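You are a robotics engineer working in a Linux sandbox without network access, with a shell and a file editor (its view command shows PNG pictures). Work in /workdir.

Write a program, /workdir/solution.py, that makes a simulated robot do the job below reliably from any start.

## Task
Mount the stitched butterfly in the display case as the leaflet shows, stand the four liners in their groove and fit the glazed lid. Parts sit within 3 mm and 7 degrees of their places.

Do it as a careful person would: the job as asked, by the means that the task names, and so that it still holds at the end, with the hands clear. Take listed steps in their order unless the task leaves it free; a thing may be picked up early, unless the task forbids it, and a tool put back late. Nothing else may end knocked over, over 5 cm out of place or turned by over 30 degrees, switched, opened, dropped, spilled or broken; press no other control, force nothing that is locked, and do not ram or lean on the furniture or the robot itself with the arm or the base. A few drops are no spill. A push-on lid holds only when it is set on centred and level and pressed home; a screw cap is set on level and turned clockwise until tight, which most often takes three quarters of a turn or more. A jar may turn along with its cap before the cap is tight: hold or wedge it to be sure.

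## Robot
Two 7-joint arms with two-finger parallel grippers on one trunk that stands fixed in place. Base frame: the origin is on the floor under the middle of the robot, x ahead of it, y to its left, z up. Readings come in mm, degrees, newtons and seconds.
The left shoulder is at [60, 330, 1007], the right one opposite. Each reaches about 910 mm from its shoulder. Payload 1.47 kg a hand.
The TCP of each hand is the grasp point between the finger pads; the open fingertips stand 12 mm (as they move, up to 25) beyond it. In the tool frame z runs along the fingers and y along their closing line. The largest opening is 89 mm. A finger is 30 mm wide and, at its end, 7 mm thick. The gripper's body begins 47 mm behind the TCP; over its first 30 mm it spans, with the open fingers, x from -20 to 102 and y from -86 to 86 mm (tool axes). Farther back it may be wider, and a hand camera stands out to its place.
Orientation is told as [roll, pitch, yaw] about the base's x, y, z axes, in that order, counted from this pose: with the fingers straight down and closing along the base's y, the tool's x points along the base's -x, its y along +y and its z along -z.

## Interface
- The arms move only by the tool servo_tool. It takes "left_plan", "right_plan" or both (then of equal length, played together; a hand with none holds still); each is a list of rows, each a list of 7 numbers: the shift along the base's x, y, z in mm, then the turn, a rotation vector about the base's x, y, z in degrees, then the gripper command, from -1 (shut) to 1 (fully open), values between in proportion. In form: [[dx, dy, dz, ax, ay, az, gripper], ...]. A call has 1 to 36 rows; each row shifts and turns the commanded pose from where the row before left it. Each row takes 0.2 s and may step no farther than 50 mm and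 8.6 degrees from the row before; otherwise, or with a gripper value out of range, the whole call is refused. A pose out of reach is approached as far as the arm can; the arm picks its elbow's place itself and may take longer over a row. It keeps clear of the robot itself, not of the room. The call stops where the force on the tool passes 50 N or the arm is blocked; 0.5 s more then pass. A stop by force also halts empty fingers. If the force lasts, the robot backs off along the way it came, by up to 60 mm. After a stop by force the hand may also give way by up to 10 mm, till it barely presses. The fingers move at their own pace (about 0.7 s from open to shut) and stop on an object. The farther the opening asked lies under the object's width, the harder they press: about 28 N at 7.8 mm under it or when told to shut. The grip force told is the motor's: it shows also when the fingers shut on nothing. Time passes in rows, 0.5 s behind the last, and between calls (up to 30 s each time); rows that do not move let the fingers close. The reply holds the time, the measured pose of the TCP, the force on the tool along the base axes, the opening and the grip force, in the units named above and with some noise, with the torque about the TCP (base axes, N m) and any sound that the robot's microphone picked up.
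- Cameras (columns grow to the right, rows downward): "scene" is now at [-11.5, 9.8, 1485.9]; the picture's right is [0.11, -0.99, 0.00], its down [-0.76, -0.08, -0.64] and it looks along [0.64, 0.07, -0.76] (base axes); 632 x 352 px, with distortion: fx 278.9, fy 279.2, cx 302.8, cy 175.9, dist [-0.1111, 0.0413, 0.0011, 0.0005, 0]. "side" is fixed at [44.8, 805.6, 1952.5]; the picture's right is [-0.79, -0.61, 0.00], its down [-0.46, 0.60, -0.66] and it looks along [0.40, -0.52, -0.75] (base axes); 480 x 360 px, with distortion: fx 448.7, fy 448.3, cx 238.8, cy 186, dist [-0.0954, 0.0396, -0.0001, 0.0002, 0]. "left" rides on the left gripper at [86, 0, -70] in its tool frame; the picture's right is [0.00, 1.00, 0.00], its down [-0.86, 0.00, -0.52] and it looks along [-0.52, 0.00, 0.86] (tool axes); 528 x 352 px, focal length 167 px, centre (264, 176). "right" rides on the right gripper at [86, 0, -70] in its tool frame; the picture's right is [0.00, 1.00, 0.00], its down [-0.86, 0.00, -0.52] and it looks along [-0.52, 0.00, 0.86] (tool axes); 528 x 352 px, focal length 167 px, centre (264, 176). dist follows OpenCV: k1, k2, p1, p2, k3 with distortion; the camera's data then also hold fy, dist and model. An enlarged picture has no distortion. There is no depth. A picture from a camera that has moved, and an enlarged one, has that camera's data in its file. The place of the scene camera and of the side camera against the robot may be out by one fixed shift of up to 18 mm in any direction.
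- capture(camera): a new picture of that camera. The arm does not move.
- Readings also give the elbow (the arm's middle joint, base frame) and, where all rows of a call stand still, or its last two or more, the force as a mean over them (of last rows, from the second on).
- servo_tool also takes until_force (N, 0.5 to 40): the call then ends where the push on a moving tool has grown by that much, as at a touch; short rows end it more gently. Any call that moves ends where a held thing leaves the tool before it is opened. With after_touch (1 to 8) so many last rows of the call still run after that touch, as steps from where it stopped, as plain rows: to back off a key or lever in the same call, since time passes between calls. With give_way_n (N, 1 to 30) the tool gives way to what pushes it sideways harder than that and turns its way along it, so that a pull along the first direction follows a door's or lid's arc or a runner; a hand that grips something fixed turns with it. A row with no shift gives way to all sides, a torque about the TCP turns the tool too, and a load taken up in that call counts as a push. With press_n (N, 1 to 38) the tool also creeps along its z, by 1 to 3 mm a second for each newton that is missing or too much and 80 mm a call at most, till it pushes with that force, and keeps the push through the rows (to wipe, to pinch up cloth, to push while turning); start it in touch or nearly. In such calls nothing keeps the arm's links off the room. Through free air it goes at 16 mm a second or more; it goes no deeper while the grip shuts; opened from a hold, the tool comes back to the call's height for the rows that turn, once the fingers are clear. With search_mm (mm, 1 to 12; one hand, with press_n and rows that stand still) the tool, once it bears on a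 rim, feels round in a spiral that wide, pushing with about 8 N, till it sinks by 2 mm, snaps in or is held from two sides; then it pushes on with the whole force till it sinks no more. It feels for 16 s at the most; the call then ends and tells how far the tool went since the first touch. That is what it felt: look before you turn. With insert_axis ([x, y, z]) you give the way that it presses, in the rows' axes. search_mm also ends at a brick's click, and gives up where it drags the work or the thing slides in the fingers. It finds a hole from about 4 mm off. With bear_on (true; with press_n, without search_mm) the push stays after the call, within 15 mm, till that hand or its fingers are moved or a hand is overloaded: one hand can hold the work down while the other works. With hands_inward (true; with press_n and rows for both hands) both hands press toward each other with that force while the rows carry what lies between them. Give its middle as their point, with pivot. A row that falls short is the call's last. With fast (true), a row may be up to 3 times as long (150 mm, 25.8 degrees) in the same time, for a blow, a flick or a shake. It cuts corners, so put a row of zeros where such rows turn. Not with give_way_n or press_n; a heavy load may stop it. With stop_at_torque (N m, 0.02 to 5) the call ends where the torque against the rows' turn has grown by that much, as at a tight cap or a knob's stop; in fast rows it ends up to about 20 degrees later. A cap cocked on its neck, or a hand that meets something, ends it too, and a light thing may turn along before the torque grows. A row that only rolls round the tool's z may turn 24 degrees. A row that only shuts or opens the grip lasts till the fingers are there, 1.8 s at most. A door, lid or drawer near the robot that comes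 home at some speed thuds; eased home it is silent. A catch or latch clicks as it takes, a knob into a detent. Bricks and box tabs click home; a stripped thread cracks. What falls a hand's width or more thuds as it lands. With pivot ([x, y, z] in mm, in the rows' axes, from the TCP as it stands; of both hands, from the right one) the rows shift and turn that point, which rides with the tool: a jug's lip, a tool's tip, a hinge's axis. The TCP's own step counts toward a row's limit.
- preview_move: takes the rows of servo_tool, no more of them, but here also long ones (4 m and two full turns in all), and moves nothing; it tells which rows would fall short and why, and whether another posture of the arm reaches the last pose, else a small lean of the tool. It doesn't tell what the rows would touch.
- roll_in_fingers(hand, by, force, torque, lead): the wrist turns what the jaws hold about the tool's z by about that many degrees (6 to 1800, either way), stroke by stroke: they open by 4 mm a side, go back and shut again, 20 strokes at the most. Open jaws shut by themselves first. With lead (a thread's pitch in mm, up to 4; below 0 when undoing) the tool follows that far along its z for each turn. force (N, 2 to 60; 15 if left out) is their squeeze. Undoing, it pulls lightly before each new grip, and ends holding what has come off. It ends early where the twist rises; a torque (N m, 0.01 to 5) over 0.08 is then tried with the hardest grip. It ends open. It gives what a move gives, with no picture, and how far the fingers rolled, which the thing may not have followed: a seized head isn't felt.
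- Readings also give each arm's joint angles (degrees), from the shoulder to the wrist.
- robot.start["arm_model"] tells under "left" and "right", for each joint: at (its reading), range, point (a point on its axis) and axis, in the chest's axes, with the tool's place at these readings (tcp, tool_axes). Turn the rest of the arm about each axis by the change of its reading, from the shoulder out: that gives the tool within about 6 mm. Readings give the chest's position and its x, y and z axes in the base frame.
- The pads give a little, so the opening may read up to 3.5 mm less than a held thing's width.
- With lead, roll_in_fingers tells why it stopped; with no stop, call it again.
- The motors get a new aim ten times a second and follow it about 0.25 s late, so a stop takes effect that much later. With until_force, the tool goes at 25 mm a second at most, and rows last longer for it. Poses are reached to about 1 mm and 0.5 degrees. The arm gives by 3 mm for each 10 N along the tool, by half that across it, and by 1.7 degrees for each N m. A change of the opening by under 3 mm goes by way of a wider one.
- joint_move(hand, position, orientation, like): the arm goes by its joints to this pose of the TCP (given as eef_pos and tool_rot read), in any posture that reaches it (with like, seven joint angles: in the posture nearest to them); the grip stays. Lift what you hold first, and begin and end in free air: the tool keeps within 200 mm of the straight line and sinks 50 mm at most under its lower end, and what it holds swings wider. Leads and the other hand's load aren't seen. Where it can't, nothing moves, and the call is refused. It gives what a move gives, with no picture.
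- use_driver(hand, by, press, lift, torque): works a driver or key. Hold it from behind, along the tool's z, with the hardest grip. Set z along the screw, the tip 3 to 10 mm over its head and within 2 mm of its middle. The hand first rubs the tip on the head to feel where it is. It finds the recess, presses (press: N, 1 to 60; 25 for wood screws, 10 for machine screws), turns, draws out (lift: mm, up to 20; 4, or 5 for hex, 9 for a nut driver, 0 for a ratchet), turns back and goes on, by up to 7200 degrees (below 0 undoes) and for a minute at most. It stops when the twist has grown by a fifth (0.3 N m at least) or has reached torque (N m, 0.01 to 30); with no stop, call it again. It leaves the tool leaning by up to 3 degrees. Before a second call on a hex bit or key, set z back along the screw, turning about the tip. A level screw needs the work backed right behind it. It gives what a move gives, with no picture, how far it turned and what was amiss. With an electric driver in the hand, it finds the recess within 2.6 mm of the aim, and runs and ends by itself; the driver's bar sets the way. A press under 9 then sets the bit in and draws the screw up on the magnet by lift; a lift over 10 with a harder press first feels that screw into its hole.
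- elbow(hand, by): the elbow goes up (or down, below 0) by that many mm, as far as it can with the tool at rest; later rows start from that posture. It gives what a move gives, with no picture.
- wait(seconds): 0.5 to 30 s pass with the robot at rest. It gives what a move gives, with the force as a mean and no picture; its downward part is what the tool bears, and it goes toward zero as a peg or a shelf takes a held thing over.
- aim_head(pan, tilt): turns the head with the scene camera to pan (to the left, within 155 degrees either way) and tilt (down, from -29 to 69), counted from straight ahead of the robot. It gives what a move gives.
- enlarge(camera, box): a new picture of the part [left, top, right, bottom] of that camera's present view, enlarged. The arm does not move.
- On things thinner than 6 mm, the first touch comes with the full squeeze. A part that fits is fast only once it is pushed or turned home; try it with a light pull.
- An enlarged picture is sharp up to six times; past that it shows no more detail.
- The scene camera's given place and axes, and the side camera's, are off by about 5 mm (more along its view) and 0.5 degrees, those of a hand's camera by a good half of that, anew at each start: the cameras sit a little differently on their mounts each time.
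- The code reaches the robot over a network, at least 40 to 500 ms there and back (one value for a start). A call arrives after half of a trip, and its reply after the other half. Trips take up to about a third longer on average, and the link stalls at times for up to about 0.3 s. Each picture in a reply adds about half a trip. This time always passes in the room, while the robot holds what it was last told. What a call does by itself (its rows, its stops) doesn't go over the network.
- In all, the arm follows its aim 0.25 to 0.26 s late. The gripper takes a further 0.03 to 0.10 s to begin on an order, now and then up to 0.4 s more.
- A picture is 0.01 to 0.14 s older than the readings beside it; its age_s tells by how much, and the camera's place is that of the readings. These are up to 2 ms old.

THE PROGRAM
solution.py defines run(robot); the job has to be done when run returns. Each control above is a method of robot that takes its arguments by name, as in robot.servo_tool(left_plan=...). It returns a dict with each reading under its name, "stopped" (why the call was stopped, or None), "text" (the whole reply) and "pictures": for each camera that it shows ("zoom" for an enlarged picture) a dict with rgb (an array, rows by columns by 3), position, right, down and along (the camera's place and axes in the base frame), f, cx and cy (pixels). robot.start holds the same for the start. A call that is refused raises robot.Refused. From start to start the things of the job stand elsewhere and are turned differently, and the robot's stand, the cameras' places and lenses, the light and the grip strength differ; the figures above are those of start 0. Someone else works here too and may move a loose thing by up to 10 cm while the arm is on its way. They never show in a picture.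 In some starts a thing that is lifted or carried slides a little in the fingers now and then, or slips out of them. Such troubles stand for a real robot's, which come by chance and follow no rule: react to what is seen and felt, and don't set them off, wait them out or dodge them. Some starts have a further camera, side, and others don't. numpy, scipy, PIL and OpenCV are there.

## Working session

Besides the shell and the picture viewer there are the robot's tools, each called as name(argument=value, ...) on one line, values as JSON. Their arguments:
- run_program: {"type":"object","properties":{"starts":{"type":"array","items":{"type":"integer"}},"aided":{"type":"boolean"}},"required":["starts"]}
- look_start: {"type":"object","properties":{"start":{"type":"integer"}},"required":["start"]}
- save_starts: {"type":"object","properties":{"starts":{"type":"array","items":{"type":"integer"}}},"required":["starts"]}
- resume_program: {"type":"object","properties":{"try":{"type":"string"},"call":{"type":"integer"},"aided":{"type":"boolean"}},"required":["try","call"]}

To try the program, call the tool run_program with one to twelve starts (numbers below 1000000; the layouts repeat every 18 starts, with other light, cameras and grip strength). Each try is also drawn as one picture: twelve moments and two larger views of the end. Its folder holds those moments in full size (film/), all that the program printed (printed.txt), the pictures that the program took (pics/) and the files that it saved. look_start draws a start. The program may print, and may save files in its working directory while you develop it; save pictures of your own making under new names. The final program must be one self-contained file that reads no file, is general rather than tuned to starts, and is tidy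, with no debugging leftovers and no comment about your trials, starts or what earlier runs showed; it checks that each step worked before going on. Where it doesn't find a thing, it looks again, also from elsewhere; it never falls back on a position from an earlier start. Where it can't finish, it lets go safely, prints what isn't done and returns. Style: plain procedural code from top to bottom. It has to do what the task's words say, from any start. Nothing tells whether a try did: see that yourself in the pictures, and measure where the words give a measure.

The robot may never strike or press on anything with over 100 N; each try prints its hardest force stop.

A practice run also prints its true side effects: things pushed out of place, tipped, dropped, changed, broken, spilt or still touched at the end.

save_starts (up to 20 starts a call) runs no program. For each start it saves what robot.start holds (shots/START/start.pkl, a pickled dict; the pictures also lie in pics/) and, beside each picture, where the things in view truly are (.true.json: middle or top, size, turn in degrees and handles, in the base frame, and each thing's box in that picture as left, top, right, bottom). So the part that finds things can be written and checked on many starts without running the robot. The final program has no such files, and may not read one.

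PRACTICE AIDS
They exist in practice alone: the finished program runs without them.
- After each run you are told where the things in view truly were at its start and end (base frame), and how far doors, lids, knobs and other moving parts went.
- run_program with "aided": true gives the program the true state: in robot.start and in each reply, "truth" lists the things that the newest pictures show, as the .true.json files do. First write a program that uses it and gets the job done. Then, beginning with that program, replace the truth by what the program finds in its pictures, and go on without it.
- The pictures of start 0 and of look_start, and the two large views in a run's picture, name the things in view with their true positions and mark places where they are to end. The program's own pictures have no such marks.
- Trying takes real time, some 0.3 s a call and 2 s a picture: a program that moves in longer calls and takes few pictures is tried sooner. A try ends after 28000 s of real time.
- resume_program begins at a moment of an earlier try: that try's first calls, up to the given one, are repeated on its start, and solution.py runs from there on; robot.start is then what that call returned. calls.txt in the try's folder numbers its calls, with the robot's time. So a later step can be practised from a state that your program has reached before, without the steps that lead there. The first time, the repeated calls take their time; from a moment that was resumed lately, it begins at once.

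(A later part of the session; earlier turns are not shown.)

```bash
cd /workdir; ls; ls runs; wc -l src/*.py; cat dev/build.py dev/debug.py; cat dev/trace.txt
```

```text
dev
pics
runs
shots
show_truth.py
solution.py
src
start0
002_start8
003_start17
004_start17
005_start17
006_start17
007_start17
008_start0
008_start20
008_start22
008_start24
008_start31
008_start33
008_start46
008_start59
009_start8
   75 src/0_head.py
  100 src/1_shapes.py
  134 src/2_vision.py
   93 src/3_wings.py
  133 src/4_robot.py
  149 src/5_find.py
  244 src/6_job.py
  928 total
import sys, glob, pickle, base64, zlib
src=''.join(open(f).read() for f in sorted(glob.glob('/workdir/src/[0-9]_*.py')))
if len(sys.argv)>1 and sys.argv[1]=='final':
    open('/workdir/solution.py','w').write(src); sys.exit()
res='';n=0;code=''
if len(sys.argv)>2:   # build.py run call [code]
    n=int(sys.argv[2]); st=pickle.load(open(glob.glob(f'/workdir/runs/{sys.argv[1]}*/state{n:03d}.pkl')[0],'rb'))
    for w in st['whole'].values(): w['shape']=w['gray'].shape; w.pop('rgb',None); w.pop('gray')
    for s in st['stitches'].values(): s['looks']=s['looks']
    res=base64.b85encode(zlib.compress(pickle.dumps(st))).decode(); code=open(sys.argv[3]).read() if len(sys.argv)>3 else 'job()'
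tr=open('/workdir/dev/trace.txt').read().split()
open('/workdir/solution.py','w').write(src+f'\n_RESUME={res!r}\n_RESUME_N={n}\n_RESUME_CODE={code!r}\n_TRACE={tr!r}\n'+open('/workdir/dev/debug.py').read())


# ======== debug add-on (not part of the final program)
import pickle as _pk, time as _tm, traceback as _tb
np.set_printoptions(precision=2, suppress=True, linewidth=200)
_D = {"n": 0, "k": 0, "depth": 0}
_log = open("log.txt", "w")
def LOG(*a): print(f"[{_D['n']}]" + " " * _D["depth"], *a, file=_log, flush=True)
def SH(T): return "None" if T is None else f"({T[0,3]:.1f},{T[1,3]:.1f},{T[2,3]:.1f}|{heading(T):.1f},{lean(T):.1f})"
def _fmt(v):
    if isinstance(v, np.ndarray) and v.shape == (4, 4): return SH(v)
    if isinstance(v, (tuple, list)): return "[" + ",".join(_fmt(x) for x in v[:6]) + "]"
    if isinstance(v, dict): return "pic"
    if isinstance(v, (float, np.floating)): return f"{v:.2f}"
    return str(v)[:60]
_order = order
def order(control, **a):
    _D["n"] += 1
    r = _order(control, **a)
    if control == "servo_tool":
        h = "left" if "left_plan" in a else "right"; rows = np.array(a[h + "_plan"])
        extra = [l for l in r["text"].split("\n") if any(w in l.lower() for w in ("sound", "click", "thud", "short", "search", "felt", "stop", "slid", "left the"))]
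        LOG("  .", h[0], len(rows), rows[:, :3].sum(0).round(1), f"g{(rows[-1,6]+1)*44.5:.0f}", {k: v for k, v in a.items() if "plan" not in k} or "", SH(hand_pose(h)), "F", r[h + "_wrist_force"], "M", r[h + "_moment"], "w", r[h + "_width"], r[h + "_gripper_force"], *[e[:200] for e in extra])
    elif control not in ("enlarge",): LOG("  .", control, r.get("stopped") or "", STATE["read"].get(a.get("hand", "") + "_joint angles", ""))
    if "truth" in r and control == "enlarge":
        ch = []
        for t in r["truth"]:
            if "centre" in t and "yaw" in t:
                key = (t["name"], tuple(t["centre"]), t["yaw"], t["tilt"])
                if key not in _D.setdefault("seen", set()): _D["seen"].add(key); ch.append(f"{t['name']}{[int(x) for x in t['centre']]}y{t['yaw']:.0f}t{t['tilt']}")
        if ch: LOG("  T", *ch)
    return r
_look = look
def look(camera, points):
    p = _look(camera, points); p["n"] = _D["n"]; p["camera"] = camera
    _pk.dump({k: v for k, v in p.items() if k not in ("rgb", "gray")}, open(f"look{_D['n']:03d}.pkl", "wb")); return p
def _overlay(tag, shape, pose, pics):
    ims = []
    for p in pics[:2]:
        im = np.ascontiguousarray(p["rgb"].astype(np.uint8)[:, :, ::-1])
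        for ss, col in ((p["blockers"], (255, 0, 255)), ([carry(pose, s) for s in shape], (0, 255, 0))):
            for s in ss: cv2.polylines(im, [(np.clip(hull(p, s)[1], -3000, 3000) * 16).astype(np.int32)], True, col, 1, cv2.LINE_AA, 4)
        ims.append(im)
    _D["k"] += 1
    cv2.imwrite(f"ov{_D['n']:03d}_{_D['k']:03d}_{tag}.jpg", np.hstack(ims), [cv2.IMWRITE_JPEG_QUALITY, 88])
_fit = fit
def fit(shape, pose, pics, spread, reach, tone=-1):
    out = _fit(shape, pose, pics, spread, reach, tone)
    tag = next((n.replace(" ", "") for n, t in THINGS.items() if t["shape"] is shape or t.get("strip") is shape), "")
    if tag:
        LOG("  fit", tag, [p.get("n") for p in pics], SH(out[0]), "d", offset(pose, out[0]), f"share {out[1]:.2f}")
        if reach > 1: _overlay(tag, shape, out[0], pics)
    return out
def _trace(name):
    f = globals()[name]
    def g(*a, **k):
        LOG(">", name, *[_fmt(x) for x in a]); _D["depth"] += 1
        if name in _CHECK: _pk.dump({k2: v for k2, v in STATE.items() if k2 not in ("robot", "read")}, open(f"state{_D['n']:03d}.pkl", "wb"))
        try: r = f(*a, **k)
        finally: _D["depth"] -= 1
        if r is not None or name in ("watch", "follow_wing", "surface", "read_wing"): LOG("<", name, _fmt(r), offset(np.eye(4), r) if name == "watch" and r is not None else "")
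        if name == "calibrate": LOG(STATE["mount"], SH(STATE["at"]["case"]))
        return r
    globals()[name] = g
_CHECK = ("mount", "put_back", "calibrate")
for _n in _TRACE:
    if _n in globals(): _trace(_n)
_run = run
def run(robot):
    t0 = _tm.time()
    try:
        if _RESUME:
            import base64, zlib
            STATE.update(_pk.loads(zlib.decompress(base64.b85decode(_RESUME))), robot=robot, read=dict(robot.start))
            for c, w in STATE["whole"].items(): w["gray"] = np.zeros(w.pop("shape"))
            _D["n"] = _RESUME_N
            order("servo_tool", left_plan=[[0] * 6 + [float(np.clip(STATE["width"]["left"] / 44.5 - 1, -1, 1))]])
            exec(_RESUME_CODE, globals())
        else: _run(robot)
    except Exception:
        LOG(_tb.format_exc()); print(_tb.format_exc()[-700:])
    print("calls", _D["n"], "real", int(_tm.time() - t0), "sim", STATE["read"].get("time_s"), "mounted", len(STATE["mounted"]))
make_room find_large slide take_hold calibrate mount find_part identify_wing identify_body surface read_wing follow_wing watch insert press_home check_seated put_back
```

```bash
cd /workdir; cat src/0_head.py src/1_shapes.py src/2_vision.py
```

```text
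"""Mounts the butterfly in the display case, stands the liners in their groove and fits the lid.

Poses are 4x4 matrices in the base frame (mm, degrees). A thing's frame lies in the middle of its underside,
with x along its long side and z up. A hand's frame lies at the TCP, with x along the closing line,
y toward its camera and z back along the fingers.
"""
import cv2
import numpy as np
from numpy.linalg import inv, norm
from scipy.ndimage import map_coordinates
from scipy.optimize import least_squares
from scipy.spatial.transform import Rotation

STATE = {}


# ---------------------------------------------------------------- geometry

def shift(x=0, y=0, z=0):
    pose = np.eye(4)
    pose[:3, 3] = x, y, z
    return pose


def turn(x=0, y=0, z=0):
    pose = np.eye(4)
    pose[:3, :3] = Rotation.from_rotvec([x, y, z], degrees=True).as_matrix()
    return pose


def carry(pose, points):
    return np.asarray(points, float) @ pose[:3, :3].T + pose[:3, 3]


def nudged(pose, change):
    return pose @ shift(*change[:3]) @ turn(*change[3:])


def rotvec(matrix):
    return Rotation.from_matrix(matrix[:3, :3]).as_rotvec(degrees=True)


def offset(first, second):
    """The shift and turn that lead from the first pose to the second, in the first one's axes."""
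    between = inv(first) @ second
    return np.r_[between[:3, 3], rotvec(between)]


def wrapped(angle, period=360):
    return (angle + period / 2) % period - period / 2


def heading(pose):
    """The part of a pose's turn that goes about the vertical."""
    return np.degrees(np.arctan2(pose[1, 0] - pose[0, 1], pose[0, 0] + pose[1, 1]))


def lean(pose):
    return np.degrees(np.arccos(np.clip(pose[2, 2], -1, 1)))


def upright(pose, z=None):
    return shift(pose[0, 3], pose[1, 3], pose[2, 3] if z is None else z) @ turn(z=heading(pose))


def solve(misfit, spread, noise):
    """The change that makes the misfits smallest, outliers aside; spread tells how far each unknown may be off."""
    spread = np.asarray(spread, float)
    free = np.eye(len(spread))[spread > 0] * spread

    def costs(unknown):
        error = misfit(unknown @ free) / noise
        return np.r_[np.sign(error) * np.sqrt(np.log1p(error ** 2)), unknown]
    return least_squares(costs, np.zeros(len(free)), method="lm", xtol=1e-4, ftol=1e-4).x @ free


# ---------------------------------------------------------------- the things; a shape is a list of convex solids

def box(xs, ys, zs):
    return np.array([[x, y, z] for x in xs for y in ys for z in zs], float)


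def slab(length, width, low, high, x=0, y=0):
    return box((x - length / 2, x + length / 2), (y - width / 2, y + width / 2), {low, high})


def walls(length, width, thick, low, high):
    return ([slab(length, thick, low, high, y=side * (width - thick) / 2) for side in (-1, 1)]
            + [slab(thick, width, low, high, x=side * (length - thick) / 2) for side in (-1, 1)])


def ring(radius, count=16):
    angles = np.arange(count) * 2 * np.pi / count
    return radius * np.stack([np.cos(angles), np.sin(angles), 0 * angles], 1)


def spindle(*stations):
    return np.vstack([ring(radius)[:, [0, 2, 1]] * [1, 1, 1.22] + [0, y, 28.2] for y, radius in stations])


def wing(side, colour, top, outline, eye, root, slot, grip, width):
    """A wing from the measures of the left one; side is 1 for that and -1 for its mirror image."""
    mirror = np.array([side, 1, 1])
    outline = np.c_[np.reshape(outline, (-1, 2)), np.zeros(len(outline) // 2)] * mirror
    return {"kind": "wing", "hand": "left", "colour": colour, "top": top, "outline": outline,
            "shape": [np.vstack([outline + [0, 0, top], outline + [0, 0, top - 6]]), slab(20, 12, 8, top - 6)],
            "eye": [*eye, 0] * mirror, "root": [*root, 0] * mirror, "seat": shift(side * slot[0], slot[1], FLOOR),
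            "rim": PAD, "grip": shift(side * grip[0], grip[1], top - grip[2]) @ turn(z=side * grip[3]), "width": width}


def liner(length, row, seat, rim):
    return {"kind": "liner", "hand": "right", "top": 37, "length": length, "row": row, "seat": seat, "rim": rim,
            "shape": [np.vstack([slab(length, 6, 1, 36), slab(length - 2, 4, 0, 37)])],
            "strip": [np.vstack([slab(length, 6, 36, 36), slab(length - 2, 4, 37, 37)])],
            "grip": shift(z=28) @ turn(z=90), "width": 6}


FLOOR, PAD, WALL, LINED = 6, 14, 32, 43
HIND = {"colour": "orange", "top": 19, "eye": (-5.25, -7.8), "root": (17.2, 25), "slot": (-24.8, -18.8),
        "grip": (-0.9, 5.2, 7.5, -8.5), "width": 35,
        "outline": (18.5, 26, 19, 23, 13.8, -9.8, 10, -19.7, 5, -26.8, -0.8, -29.4, -6.5, -26.8, -12, -20.8,
                    -16, -12.5, -18.6, 2.2, -17.5, 11, -13.8, 17.4, 15.5, 26.5)}
FORE = {"colour": "blue", "top": 26, "eye": (-9.3, 4.8), "root": (29.9, -14.7), "slot": (-38.15, 22.65),
        "grip": (0.2, -2.7, 5.5, 48), "width": 37.5,
        "outline": (30.9, -13.1, 23.5, 1.2, 14.7, 10, 3.7, 18.2, -7.3, 22.6, -18.3, 24.5, -24.8, 23, -28.2, 16.8,
                    -12.3, -15.1, -6.2, -20.6, 0.4, -22.5, 9.2, -22.7, 19.1, -20.6, 27.9, -16.4)}
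THINGS = {
    "left hind wing": wing(1, **HIND),
    "right hind wing": wing(-1, **HIND),
    "left fore wing": wing(1, **FORE),
    "right fore wing": wing(-1, **FORE),
    "body": {"kind": "body", "hand": "left", "top": 34, "seat": shift(z=FLOOR), "rim": PAD, "grip": shift(z=23.5), "width": 10,
             "shape": [spindle((-30.1, 0.85), (-19.6, 4), (-4.3, 4.6), (0.6, 3.65)),
                       spindle((0.6, 3.65), (5.2, 4.95), (13, 4.8), (17.6, 2.8)),
                       spindle((17.6, 2.8), (21.2, 4.1), (25.2, 0.85)),
                       slab(8, 20, 8, 25), np.vstack([slab(5, 14, 1, 8), slab(3, 12, 0, 0)])]},
    "far liner": liner(169, 54, shift(0, 66.75, FLOOR), WALL),
    "near liner": liner(169, 18, shift(0, -66.75, FLOOR), WALL),
    "left liner": liner(126, -18, shift(-81.75, 0, FLOOR) @ turn(z=90), LINED),
    "right liner": liner(126, -54, shift(81.75, 0, FLOOR) @ turn(z=90), LINED),
    "lid": {"kind": "lid", "hand": "right", "top": 28, "seat": shift(z=WALL), "rim": LINED,
            "shape": walls(190, 160, 10, 0, 28), "grip": shift(0, -75, 17) @ turn(z=90), "width": 10,
            "pattern": ("dark", 190, 160, 10, 16)},
    "case": {"kind": "case", "pattern": ("dark", 190, 160, 10, 16),
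             "shape": [np.vstack(parts) for parts in zip(walls(190.3, 160.3, 10, PAD, WALL), walls(190.3, 160.3, 16.6, PAD, PAD),
                                                         walls(190.3, 160.3, 0.1, 0, 0))]
             + [slab(14.6, 5.6, PAD, PAD, side * x, y) for x, y in (HIND["slot"], FORE["slot"]) for side in (-1, 1)]
             + [slab(5.6, 14.6, PAD, PAD)]},
    "block": {"kind": "block", "shape": [slab(190, 132, 0, 14)], "pattern": ("brown", 190, 132, 0, 14)},
    "board": {"kind": "board", "shape": [slab(200, 180, 0, 14)], "pattern": ("brown", 200, 180, 0, 14)},
}
THINGS["body"]["pattern"] = ("plum", 48, 8, 0, 30)
for _thing in list(THINGS.values())[:4]:
    _thing["pattern"] = (_thing["colour"], 48, 28, 0, 26)


def solids(name, pose):
    return [carry(pose, solid) for solid in THINGS[name]["shape"]]


def corners(name, pose):
    return np.vstack(solids(name, pose))


def finger_length(width):
    """How far the fingertips stand beyond the TCP at this opening."""
    return np.interp(width, [0, 22, 44, 62, 89], [24.6, 25, 23.8, 20.8, 12])


def gripper(pose, width):
    tip, gap = -finger_length(width), width / 2
    half = [box((gap, gap + 6.5), (-16, 16), (tip, tip + 40)), box((gap, gap + 13), (-9, 9), (tip + 7, tip + 45)),
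            np.vstack([box((gap, gap + 16), (-10, 10), [tip + 40]), box((gap + 5, gap / 1.5 + 58), (-10, 10), [tip + 70])])]
    return [carry(pose, solid * [side, 1, 1]) for solid in half for side in (-1, 1)]


# ---------------------------------------------------------------- pictures

def read_picture(shot, camera):
    given = shift(*shot["position"])
    given[:3, :3] = Rotation.from_matrix(np.stack([shot["right"], shot["down"], shot["along"]], 1)).as_matrix()
    rgb = cv2.GaussianBlur(shot["rgb"].astype(np.float32), (0, 0), 0.6)
    return {"given": given, "pose": nudged(given, STATE["mount"][camera]), "f": shot["f"],
            "centre": np.array([shot["cx"], shot["cy"]]) - 0.5, "rgb": rgb, "gray": rgb.mean(2), "blockers": []}


def project(pic, points):
    seen = carry(inv(pic["pose"]), points)
    return pic["centre"] + pic["f"] * seen[..., :2] / np.maximum(seen[..., 2:], 5)


def on_plane(pic, pixels, plane):
    """Where the rays through these pixels meet the plane z = 0 of a frame, in that frame."""
    camera = inv(plane) @ pic["pose"]
    rays = np.c_[(pixels - pic["centre"]) / pic["f"], np.ones(len(pixels))] @ camera[:3, :3].T
    return camera[:3, 3] - rays * camera[2, 3] / rays[:, 2:]


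def plan_grid(half, step):
    """The points of a square plan view that reaches so far from a frame's origin."""
    ticks = np.arange(-round(half / step), round(half / step) + 1) * step
    return np.stack(np.broadcast_arrays(ticks[None], -ticks[:, None], 0.0), -1)


def plan_view(pic, plane, grid):
    pixels = project(pic, carry(plane, grid)).astype(np.float32)
    return cv2.remap(pic["rgb"], pixels[..., 0], pixels[..., 1], cv2.INTER_LINEAR, borderValue=(np.nan,) * 3)


def hull(pic, solid):
    """A solid's outline in a picture: the corners' numbers, their pixels and the outward normals of the sides."""
    pixels = project(pic, solid)
    order = cv2.convexHull(pixels.astype(np.float32), returnPoints=False).ravel()
    sides = np.roll(pixels[order], -1, 0) - pixels[order]
    return order, pixels[order], sides[:, ::-1] * [1, -1] / (norm(sides, axis=1)[:, None] + 1e-9)


def outside(outline, pixels):
    _, corners, normals = outline
    return (pixels @ normals.T - (corners * normals).sum(1)).max(1)


def edge_marks(shape, pose, pic, reach, tone):
    """Looks for edges across a shape's visible outline. Tone is -1 for a dark thing, 0 where it isn't known."""
    outlines = [hull(pic, carry(pose, solid)) for solid in shape]
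    points, normals, owners = [], [], []
    for number, (solid, (order, _, out)) in enumerate(zip(shape, outlines)):
        for first, second, normal in zip(solid[order], solid[np.roll(order, -1)], out):
            count = round(0.9 * norm(second - first) ** 0.65)
            points += [first + (second - first) * (k + 1) / (count + 1) for k in range(count)]
            normals += [normal] * count
            owners += [number] * count
    points, normals = np.array(points), np.array(normals)
    pixels = project(pic, carry(pose, points))
    size = carry(inv(pic["pose"]) @ pose, points)[:, 2] / pic["f"]
    seen = (size > 0) & (pixels > 4).all(1) & (pixels < np.array(pic["gray"].shape[::-1]) - 5).all(1)
    for number, outline in enumerate(outlines):
        seen &= (outside(outline, pixels + 2 * normals) > 0) | (np.array(owners) == number)
    for solid in pic["blockers"]:
        seen &= outside(hull(pic, solid), pixels) * size > 1
    points, normals, pixels, size = points[seen], normals[seen], pixels[seen], size[seen]
    span = np.maximum(reach / size, 2.5)
    steps = np.linspace(-1, 1, 41) * span[:, None]
    inner, outer = [map_coordinates(pic["gray"], (pixels[:, None] + normals[:, None] * (steps + side)[..., None]).T[::-1],
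                                    order=1, mode="nearest").T for side in (-0.8, 0.8)]
    rise = tone * (inner - outer) if tone else np.abs(inner - outer)
    rise = np.maximum(rise, 0)
    best = (rise * (1 - 0.4 * np.linspace(-1, 1, 41) ** 2)).argmax(1)
    peak, place = [values[np.arange(len(points)), best][:, None] for values in (rise, steps)]
    weight = np.maximum(rise - 0.6 * peak, 0) * (np.abs(steps - place) < 2.5) + 1e-9
    found = pixels + normals * ((weight * steps).sum(1) / weight.sum(1))[:, None]
    sharp = (peak[:, 0] > 5) & (best > 0) & (best < 40)
    return {"points": points[sharp], "normals": normals[sharp], "found": found[sharp], "size": size[sharp],
            "sought": len(points)}


def edge_misfit(marks, pose, pic):
    return ((project(pic, carry(pose, marks["points"])) - marks["found"]) * marks["normals"]).sum(1) * marks["size"]


def fit(shape, pose, pics, spread, reach, tone=-1):
    """Draws a shape onto its edges in the pictures. Gives the pose and the share of the outline that matches."""
    for now in [r for r in (24, 16, 10, 6, 4, 2.5, 1.5, 1) if r <= reach]:
        marks = [edge_marks(shape, pose, pic, now, tone) for pic in pics]
        pose = nudged(pose, solve(lambda change: np.concatenate(
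            [edge_misfit(m, nudged(pose, change), pic) for m, pic in zip(marks, pics)]), spread, now / 5))
    hits = sum((np.abs(edge_misfit(m, pose, pic)) < 0.35 + m["size"] / 2).sum() for m, pic in zip(marks, pics))
    return pose, hits / max(20, sum(m["sought"] for m in marks))


def tint(view, white, colour):
    """How well each point of a plan view has this colour, from 0 to 1."""
    red, green, blue = np.moveaxis(np.nan_to_num(view / white, nan=0.7), 2, 0)
    warmth = (red - blue) / (red + blue + 0.05)
    amounts = {"dark": [(0.47 - np.maximum(red, blue)) / 0.15, (0.27 - np.abs(warmth)) / 0.08],
               "plum": [(0.38 - red) / 0.1, ((red - green) / (red + green + 0.02) - 0.015) / 0.04, (0.2 - warmth) / 0.08],
               "brown": [(warmth - 0.04) / 0.08, (0.68 - green) / 0.1, (red - 0.2) / 0.08],
               "orange": [(warmth - 0.33) / 0.12, (red - 0.4) / 0.15],
               "blue": [(-warmth - 0.08) / 0.12]}[colour]
    return np.clip(np.min(amounts, 0), 0, 1).astype(np.float32)


def sightings(name, pic, around, half):
    """Rough poses of what has a thing's colour and size in a picture, the best first."""
    colour, length, width, band, height = THINGS[name]["pattern"]
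    step, margin = (4, 20) if length > 100 else (2, 8)
    plane = shift(around[0], around[1], STATE["table"] + height)
    grid, small = plan_grid(half + length / 2, step), plan_grid(0.7 * length + 2 * margin, step)
    view = plan_view(pic, plane, grid)
    bright = pic["rgb"][pic["gray"] >= np.percentile(pic["gray"], 65)]
    values = tint(view, np.median(bright, 0), colour)
    headings, scores = np.arange(-180, 0, 5), []
    for angle in headings:
        local = carry(turn(z=-angle), small)[..., :2]
        beyond = np.abs(local) - [length / 2, width / 2]
        depth, end = beyond.max(2), beyond.argmax(2)
        border = (depth > 0.5 * margin) & (depth < 1.5 * margin)
        regions = [(depth < 0) & (depth > -(band or width))]
        regions += [border | (depth < -band - margin)] if band else [
            border & (end == axis) & (side * local[..., axis] > 0) for axis in (0, 1) for side in (-1, 1)]
        own, *near = [cv2.filter2D(values, -1, np.float32(region / region.sum())) for region in regions]
        scores.append(own - (np.max(near, 0) + np.mean(near, 0)) / 2)
    best, poses = np.max(scores, 0), []
    while len(poses) < 4 and best.max() > 0.2:
        spot = np.unravel_index(best.argmax(), best.shape)
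        poses.append(plane @ shift(*grid[spot][:2], -height) @ turn(z=headings[np.argmax([s[spot] for s in scores])]))
        best[norm(grid - grid[spot], axis=2) < 0.85 * length] = 0
    return poses
```

```bash
cd /workdir; cat src/3_wings.py src/4_robot.py
```

```text
# ---------------------------------------------------------------- the stitching of the wings

def stitches(pic, face, region):
    """Distinct spots of the stitching, seen on a plane within a polygon: their pixels and their looks."""
    grid = plan_grid(48, 0.2)
    view = np.nan_to_num(plan_view(pic, face, grid)).mean(2)
    view -= cv2.GaussianBlur(view, (0, 0), 8)
    view /= np.sqrt(cv2.GaussianBlur(view ** 2, (0, 0), 12) + 16)
    mask = np.zeros(view.shape, np.uint8)
    cv2.fillConvexPoly(mask, cv2.convexHull(np.int32(region[:, :2] * [5, -5] + 240)), 255)
    spots, looks = cv2.SIFT_create(1500, enable_precise_upscale=True).detectAndCompute(
        np.clip(128 + 45 * view, 0, 255).astype(np.uint8), mask)
    places = (np.array([[*spot.pt, 240] for spot in spots]).reshape(-1, 3) - 240) * [0.2, -0.2, 0]
    return {"places": places, "pixels": project(pic, carry(face, places)), "looks": looks}


def pair_up(first, second):
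    """The numbers of the spots that are alike in two sets and agree on one flat surface."""
    if min(len(first["places"]), len(second["places"])) < 12:
        return [], []
    pairs = np.array([[best.queryIdx, best.trainIdx] for best, rival
                      in cv2.BFMatcher().knnMatch(first["looks"], second["looks"], k=2)
                      if best.distance < 0.82 * rival.distance], int).reshape(-1, 2)
    if len(pairs) < 12:
        return [], []
    _, agree = cv2.findHomography(first["places"][pairs[:, 0], :2], second["places"][pairs[:, 1], :2], cv2.RANSAC, 0.5)
    return pairs[agree.ravel() > 0].T


def surface(pics, face, region):
    """The plane of a wing's face from two pictures, or None."""
    for _ in range(2):
        first, second = [stitches(pic, face, region) for pic in pics]
        ones, twos = pair_up(first, second)
        if len(ones) < 12:
            return None
        face = nudged(face, solve(lambda change: (
            on_plane(pics[0], first["pixels"][ones], nudged(face, change))
            - on_plane(pics[1], second["pixels"][twos], nudged(face, change)))[:, :2].ravel(), [0, 0, 30, 60, 60, 0], 0.4))
    return face


def read_wing(pic, face, names):
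    """Tells which wing lies on this plane, by its eye and the fan of its stitches. Gives its name and pose, or None."""
    grid = plan_grid(80, 0.2)
    gray = np.nan_to_num(plan_view(pic, face, grid)).min(2)
    radius = norm(plan_grid(6.2, 0.2), axis=2)
    likeness = cv2.matchTemplate(gray[200:-200, 200:-200], np.float32((radius > 2.25) & (radius < 4.7)), cv2.TM_CCOEFF_NORMED)
    spot = np.array(np.unravel_index(likeness.argmax(), likeness.shape)) + 200 + len(radius) // 2
    eye, share = fit([ring(4.7)], face @ shift(*grid[tuple(spot)]), [pic], [1, 1, 0, 0, 0, 0], 1, tone=1)
    if likeness.max() < 0.55 or share < 0.6:
        return None
    gray = np.nan_to_num(plan_view(pic, eye, plan_grid(50, 0.2))).mean(2)
    slope = cv2.Scharr(gray, -1, 1, 0) - 1j * cv2.Scharr(gray, -1, 0, 1)
    real, imaginary, power = [cv2.GaussianBlur(part, (0, 0), 4) for part in ((slope ** 2).real, (slope ** 2).imag, np.abs(slope) ** 2)]
    grain = -(real + 1j * imaginary) / (power + 0.05 * np.median(power[150:350, 150:350]) + 100)
    angles, options = np.radians(np.arange(0, 360, 0.2)), []
    for name in names:
        thing = THINGS[name]
        polygon = np.float32(thing["outline"][:, :2])
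        points = np.array([point for point in plan_grid(30, 1.5).reshape(-1, 3)
                           if cv2.pointPolygonTest(polygon, tuple(point[:2]), True) > 2 and norm(point - thing["eye"]) > 8])
        fan = (points - thing["root"]) @ [1, 1j, 0]
        places = np.outer(np.exp(1j * angles), (points - thing["eye"]) @ [1, 1j, 0])
        seen = map_coordinates(grain, [250 - 5 * places.imag, 250 + 5 * places.real], order=1)
        agree = (seen * np.conj(np.outer(np.exp(1j * angles), fan / np.abs(fan)) ** 2)).real.mean(1)
        options.append((agree.max(), name, np.degrees(angles[agree.argmax()])))
    agree, name, angle = max(options)
    thing = THINGS[name]
    return (name, eye @ turn(z=angle) @ shift(*-thing["eye"][:2], -thing["top"])) if agree > 0.58 else None


def learn_wing(name, pose, pic):
    STATE["stitches"][name] = stitches(pic, pose @ shift(z=THINGS[name]["top"]), THINGS[name]["outline"] * 0.93)


def follow_wing(name, pose, pic):
    """The pose of a wing whose stitching has been learnt, from one picture; None if it isn't near this pose."""
    known, thing = STATE["stitches"][name], THINGS[name]
    for region in (ring(45), thing["outline"]):
        face = pose @ shift(z=thing["top"])
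        seen = stitches(pic, face, region)
        ones, twos = pair_up(known, seen)
        if len(ones) < 15:
            return None
        size = norm(face[:3, 3] - pic["pose"][:3, 3]) / pic["f"]
        for noise in (10, 0.2):
            face = nudged(face, solve(lambda change: size * (project(pic, carry(nudged(face, change), known["places"][ones]))
                                                             - seen["pixels"][twos]).ravel(), [30] * 6, noise))
        pose = face @ shift(z=-thing["top"])
    return pose


# ---------------------------------------------------------------- moving and looking

SIDE = {"left": 1, "right": -1}


def order(control, **arguments):
    reply = getattr(STATE["robot"], control)(**arguments)
    STATE["read"].update(reply)
    return reply


def hand_pose(hand):
    pose = shift(*STATE["read"][hand + "_eef_pos"])
    pose[:3, :3] = Rotation.from_euler("xyz", STATE["read"][hand + "_tool_rot"], degrees=True).as_matrix()
    return pose @ turn(z=90)


def opening(hand):
    return STATE["read"][hand + "_width"]


def twist(hand, pose):
    """How far the wrist is turned from where its camera stands ahead of it."""
    middle = -35 * SIDE[hand]
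    return wrapped(heading(pose) + 90 - middle) + middle


def from_shoulder(hand, point):
    return point - np.array([60, 330 * SIDE[hand], 1007])


def spare_reach(hand, pose):
    flange = from_shoulder(hand, carry(pose, [0, 0, 247]))
    along = flange @ pose[:3, 2]
    return 649 - np.hypot(norm(flange - along * pose[:3, 2]) - 76, along)


def strain(hand, pose):
    """A measure of how awkward a pose is for the arm."""
    turned = abs(twist(hand, pose) + 35 * SIDE[hand])
    return max(0, 25 - spare_reach(hand, pose)) + max(0, turned - 135) + 0.02 * turned


def rows_between(hand, start, goal, step):
    first, last = [np.r_[pose[:3, 3], rotvec(turn(z=-heading(pose)) @ pose), twist(hand, pose) - 90] for pose in (start, goal)]
    change = last - first
    count = int(np.ceil(max(norm(change[:3]) / step, (norm(change[3:6]) + abs(change[6])) / min(8, step / 2.5), 1)))
    way = [turn(z=between[6]) @ turn(*between[3:6]) for between in np.linspace(first, last, count + 1)]
    return [[*change[:3] / count, *rotvec(after @ inv(before))] for before, after in zip(way, way[1:])]


def move(hand, goals, width=None, step=45, rest=1, **options):
    """Leads the hand through these poses, with its fingers told to this width. Tells whether it got there."""
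    if width is not None:
        STATE["width"][hand] = width
    way = [STATE["aim"][hand], *goals]
    rows = [row for start, goal in zip(way, goals) for row in rows_between(hand, start, goal, step)] + [[0] * 6] * rest
    rows = [[*map(float, row), float(np.clip(STATE["width"][hand] / 44.5 - 1, -1, 1))] for row in rows]
    for first in range(0, len(rows), 36):
        stopped = order("servo_tool", **{hand + "_plan": rows[first:first + 36]}, **options)["stopped"]
        if stopped:
            break
    error = offset(hand_pose(hand), way[-1])
    arrived = not stopped and norm(error[:3]) < 2.2 and norm(error[3:]) < 1.2
    STATE["aim"][hand] = way[-1] if arrived else hand_pose(hand)
    return arrived


def set_fingers(hand, width):
    move(hand, [], width, rest=3)


def rise(hand, by, step=15):
    move(hand, [shift(z=by) @ STATE["aim"][hand]], step=step, rest=0)


def travel(hand, goal, width=None, clear=100, step=45):
    """Goes up, across and down, with the TCP at least so high over the table on the way across."""
    start, low = STATE["aim"][hand], STATE["table"] + clear
    way = [shift(z=low - pose[2, 3]) @ pose for pose in (start, goal) if pose[2, 3] < low]
    return move(hand, way * int(norm(goal[:2, 3] - start[:2, 3]) > 6 or norm(offset(start, goal)[3:]) > 6) + [goal], width, step)


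def settle(hand, goal, points, within=0.3):
    """Corrects the hand's pose until these points, given in its frame, are over their places."""
    move(hand, [goal], step=8, rest=2)
    for _ in range(5):
        error = carry(goal, points) - carry(hand_pose(hand), points)
        if norm(error * [1, 1, 0.4], axis=1).max() < within:
            break
        move(hand, [goal @ inv(hand_pose(hand)) @ STATE["aim"][hand]], rest=2)


def park(hand):
    place = [360, 440 * SIDE[hand], STATE["table"] + 280]
    if norm(hand_pose(hand)[:3, 3] - place) < 10:
        return
    if hand_pose(hand)[2, 3] < STATE["table"] + 170:
        rise(hand, STATE["table"] + 180 - hand_pose(hand)[2, 3], 45)
    try:
        order("joint_move", hand=hand, position=place, orientation=[0, 0, 180], like=[0, -10, 0, 120, 0, 50, 0])
        STATE["aim"][hand] = hand_pose(hand)
    except STATE["robot"].Refused:
        travel(hand, shift(*place) @ turn(z=-90))


def look(camera, points):
    """An enlarged picture of these points."""
    whole = STATE["whole"][camera]
    given = hand_pose(camera) @ STATE["wrist"][camera] if camera in SIDE else whole["given"]
    size = np.array(whole["gray"].shape[::-1])
    pixels = np.clip(project({**whole, "pose": nudged(given, STATE["mount"][camera])}, points), 0, size)
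    extent = size * np.clip((np.ptp(pixels, axis=0) / size).max(), 0.17, 0.95)
    corner = np.clip((pixels.min(0) + pixels.max(0) - extent) / 2, 0, size - extent)
    frame = [int(value) for value in (*corner, *(corner + extent))]
    pic = read_picture(order("enlarge", camera=camera, box=frame)["pictures"]["zoom"], camera)
    for hand in SIDE:
        if camera in (hand, "scene"):
            pic["hand"] = pic["given"] @ inv(STATE["wrist"][hand]) if camera == hand else hand_pose(hand)
            pic["blockers"] += gripper(pic["hand"], opening(hand))
    return pic


def look_down(hand, target, radius, height, ahead=0, tilt=25, swing=0):
    """A picture of a spot from the hand's camera, placed so high over it and so far beyond it."""
    pose = turn(z=swing - 90) @ turn(x=tilt)
    pose[:3, 3] = target + carry(turn(z=swing - 90), [0, ahead, height]) - (pose @ STATE["wrist"][hand])[:3, 3]
    while spare_reach(hand, pose) < 15:
        pose[:2, 3] -= 0.01 * from_shoulder(hand, pose[:3, 3])[:2]
    travel(hand, pose, 89)
    return look(hand, target + ring(radius))
```

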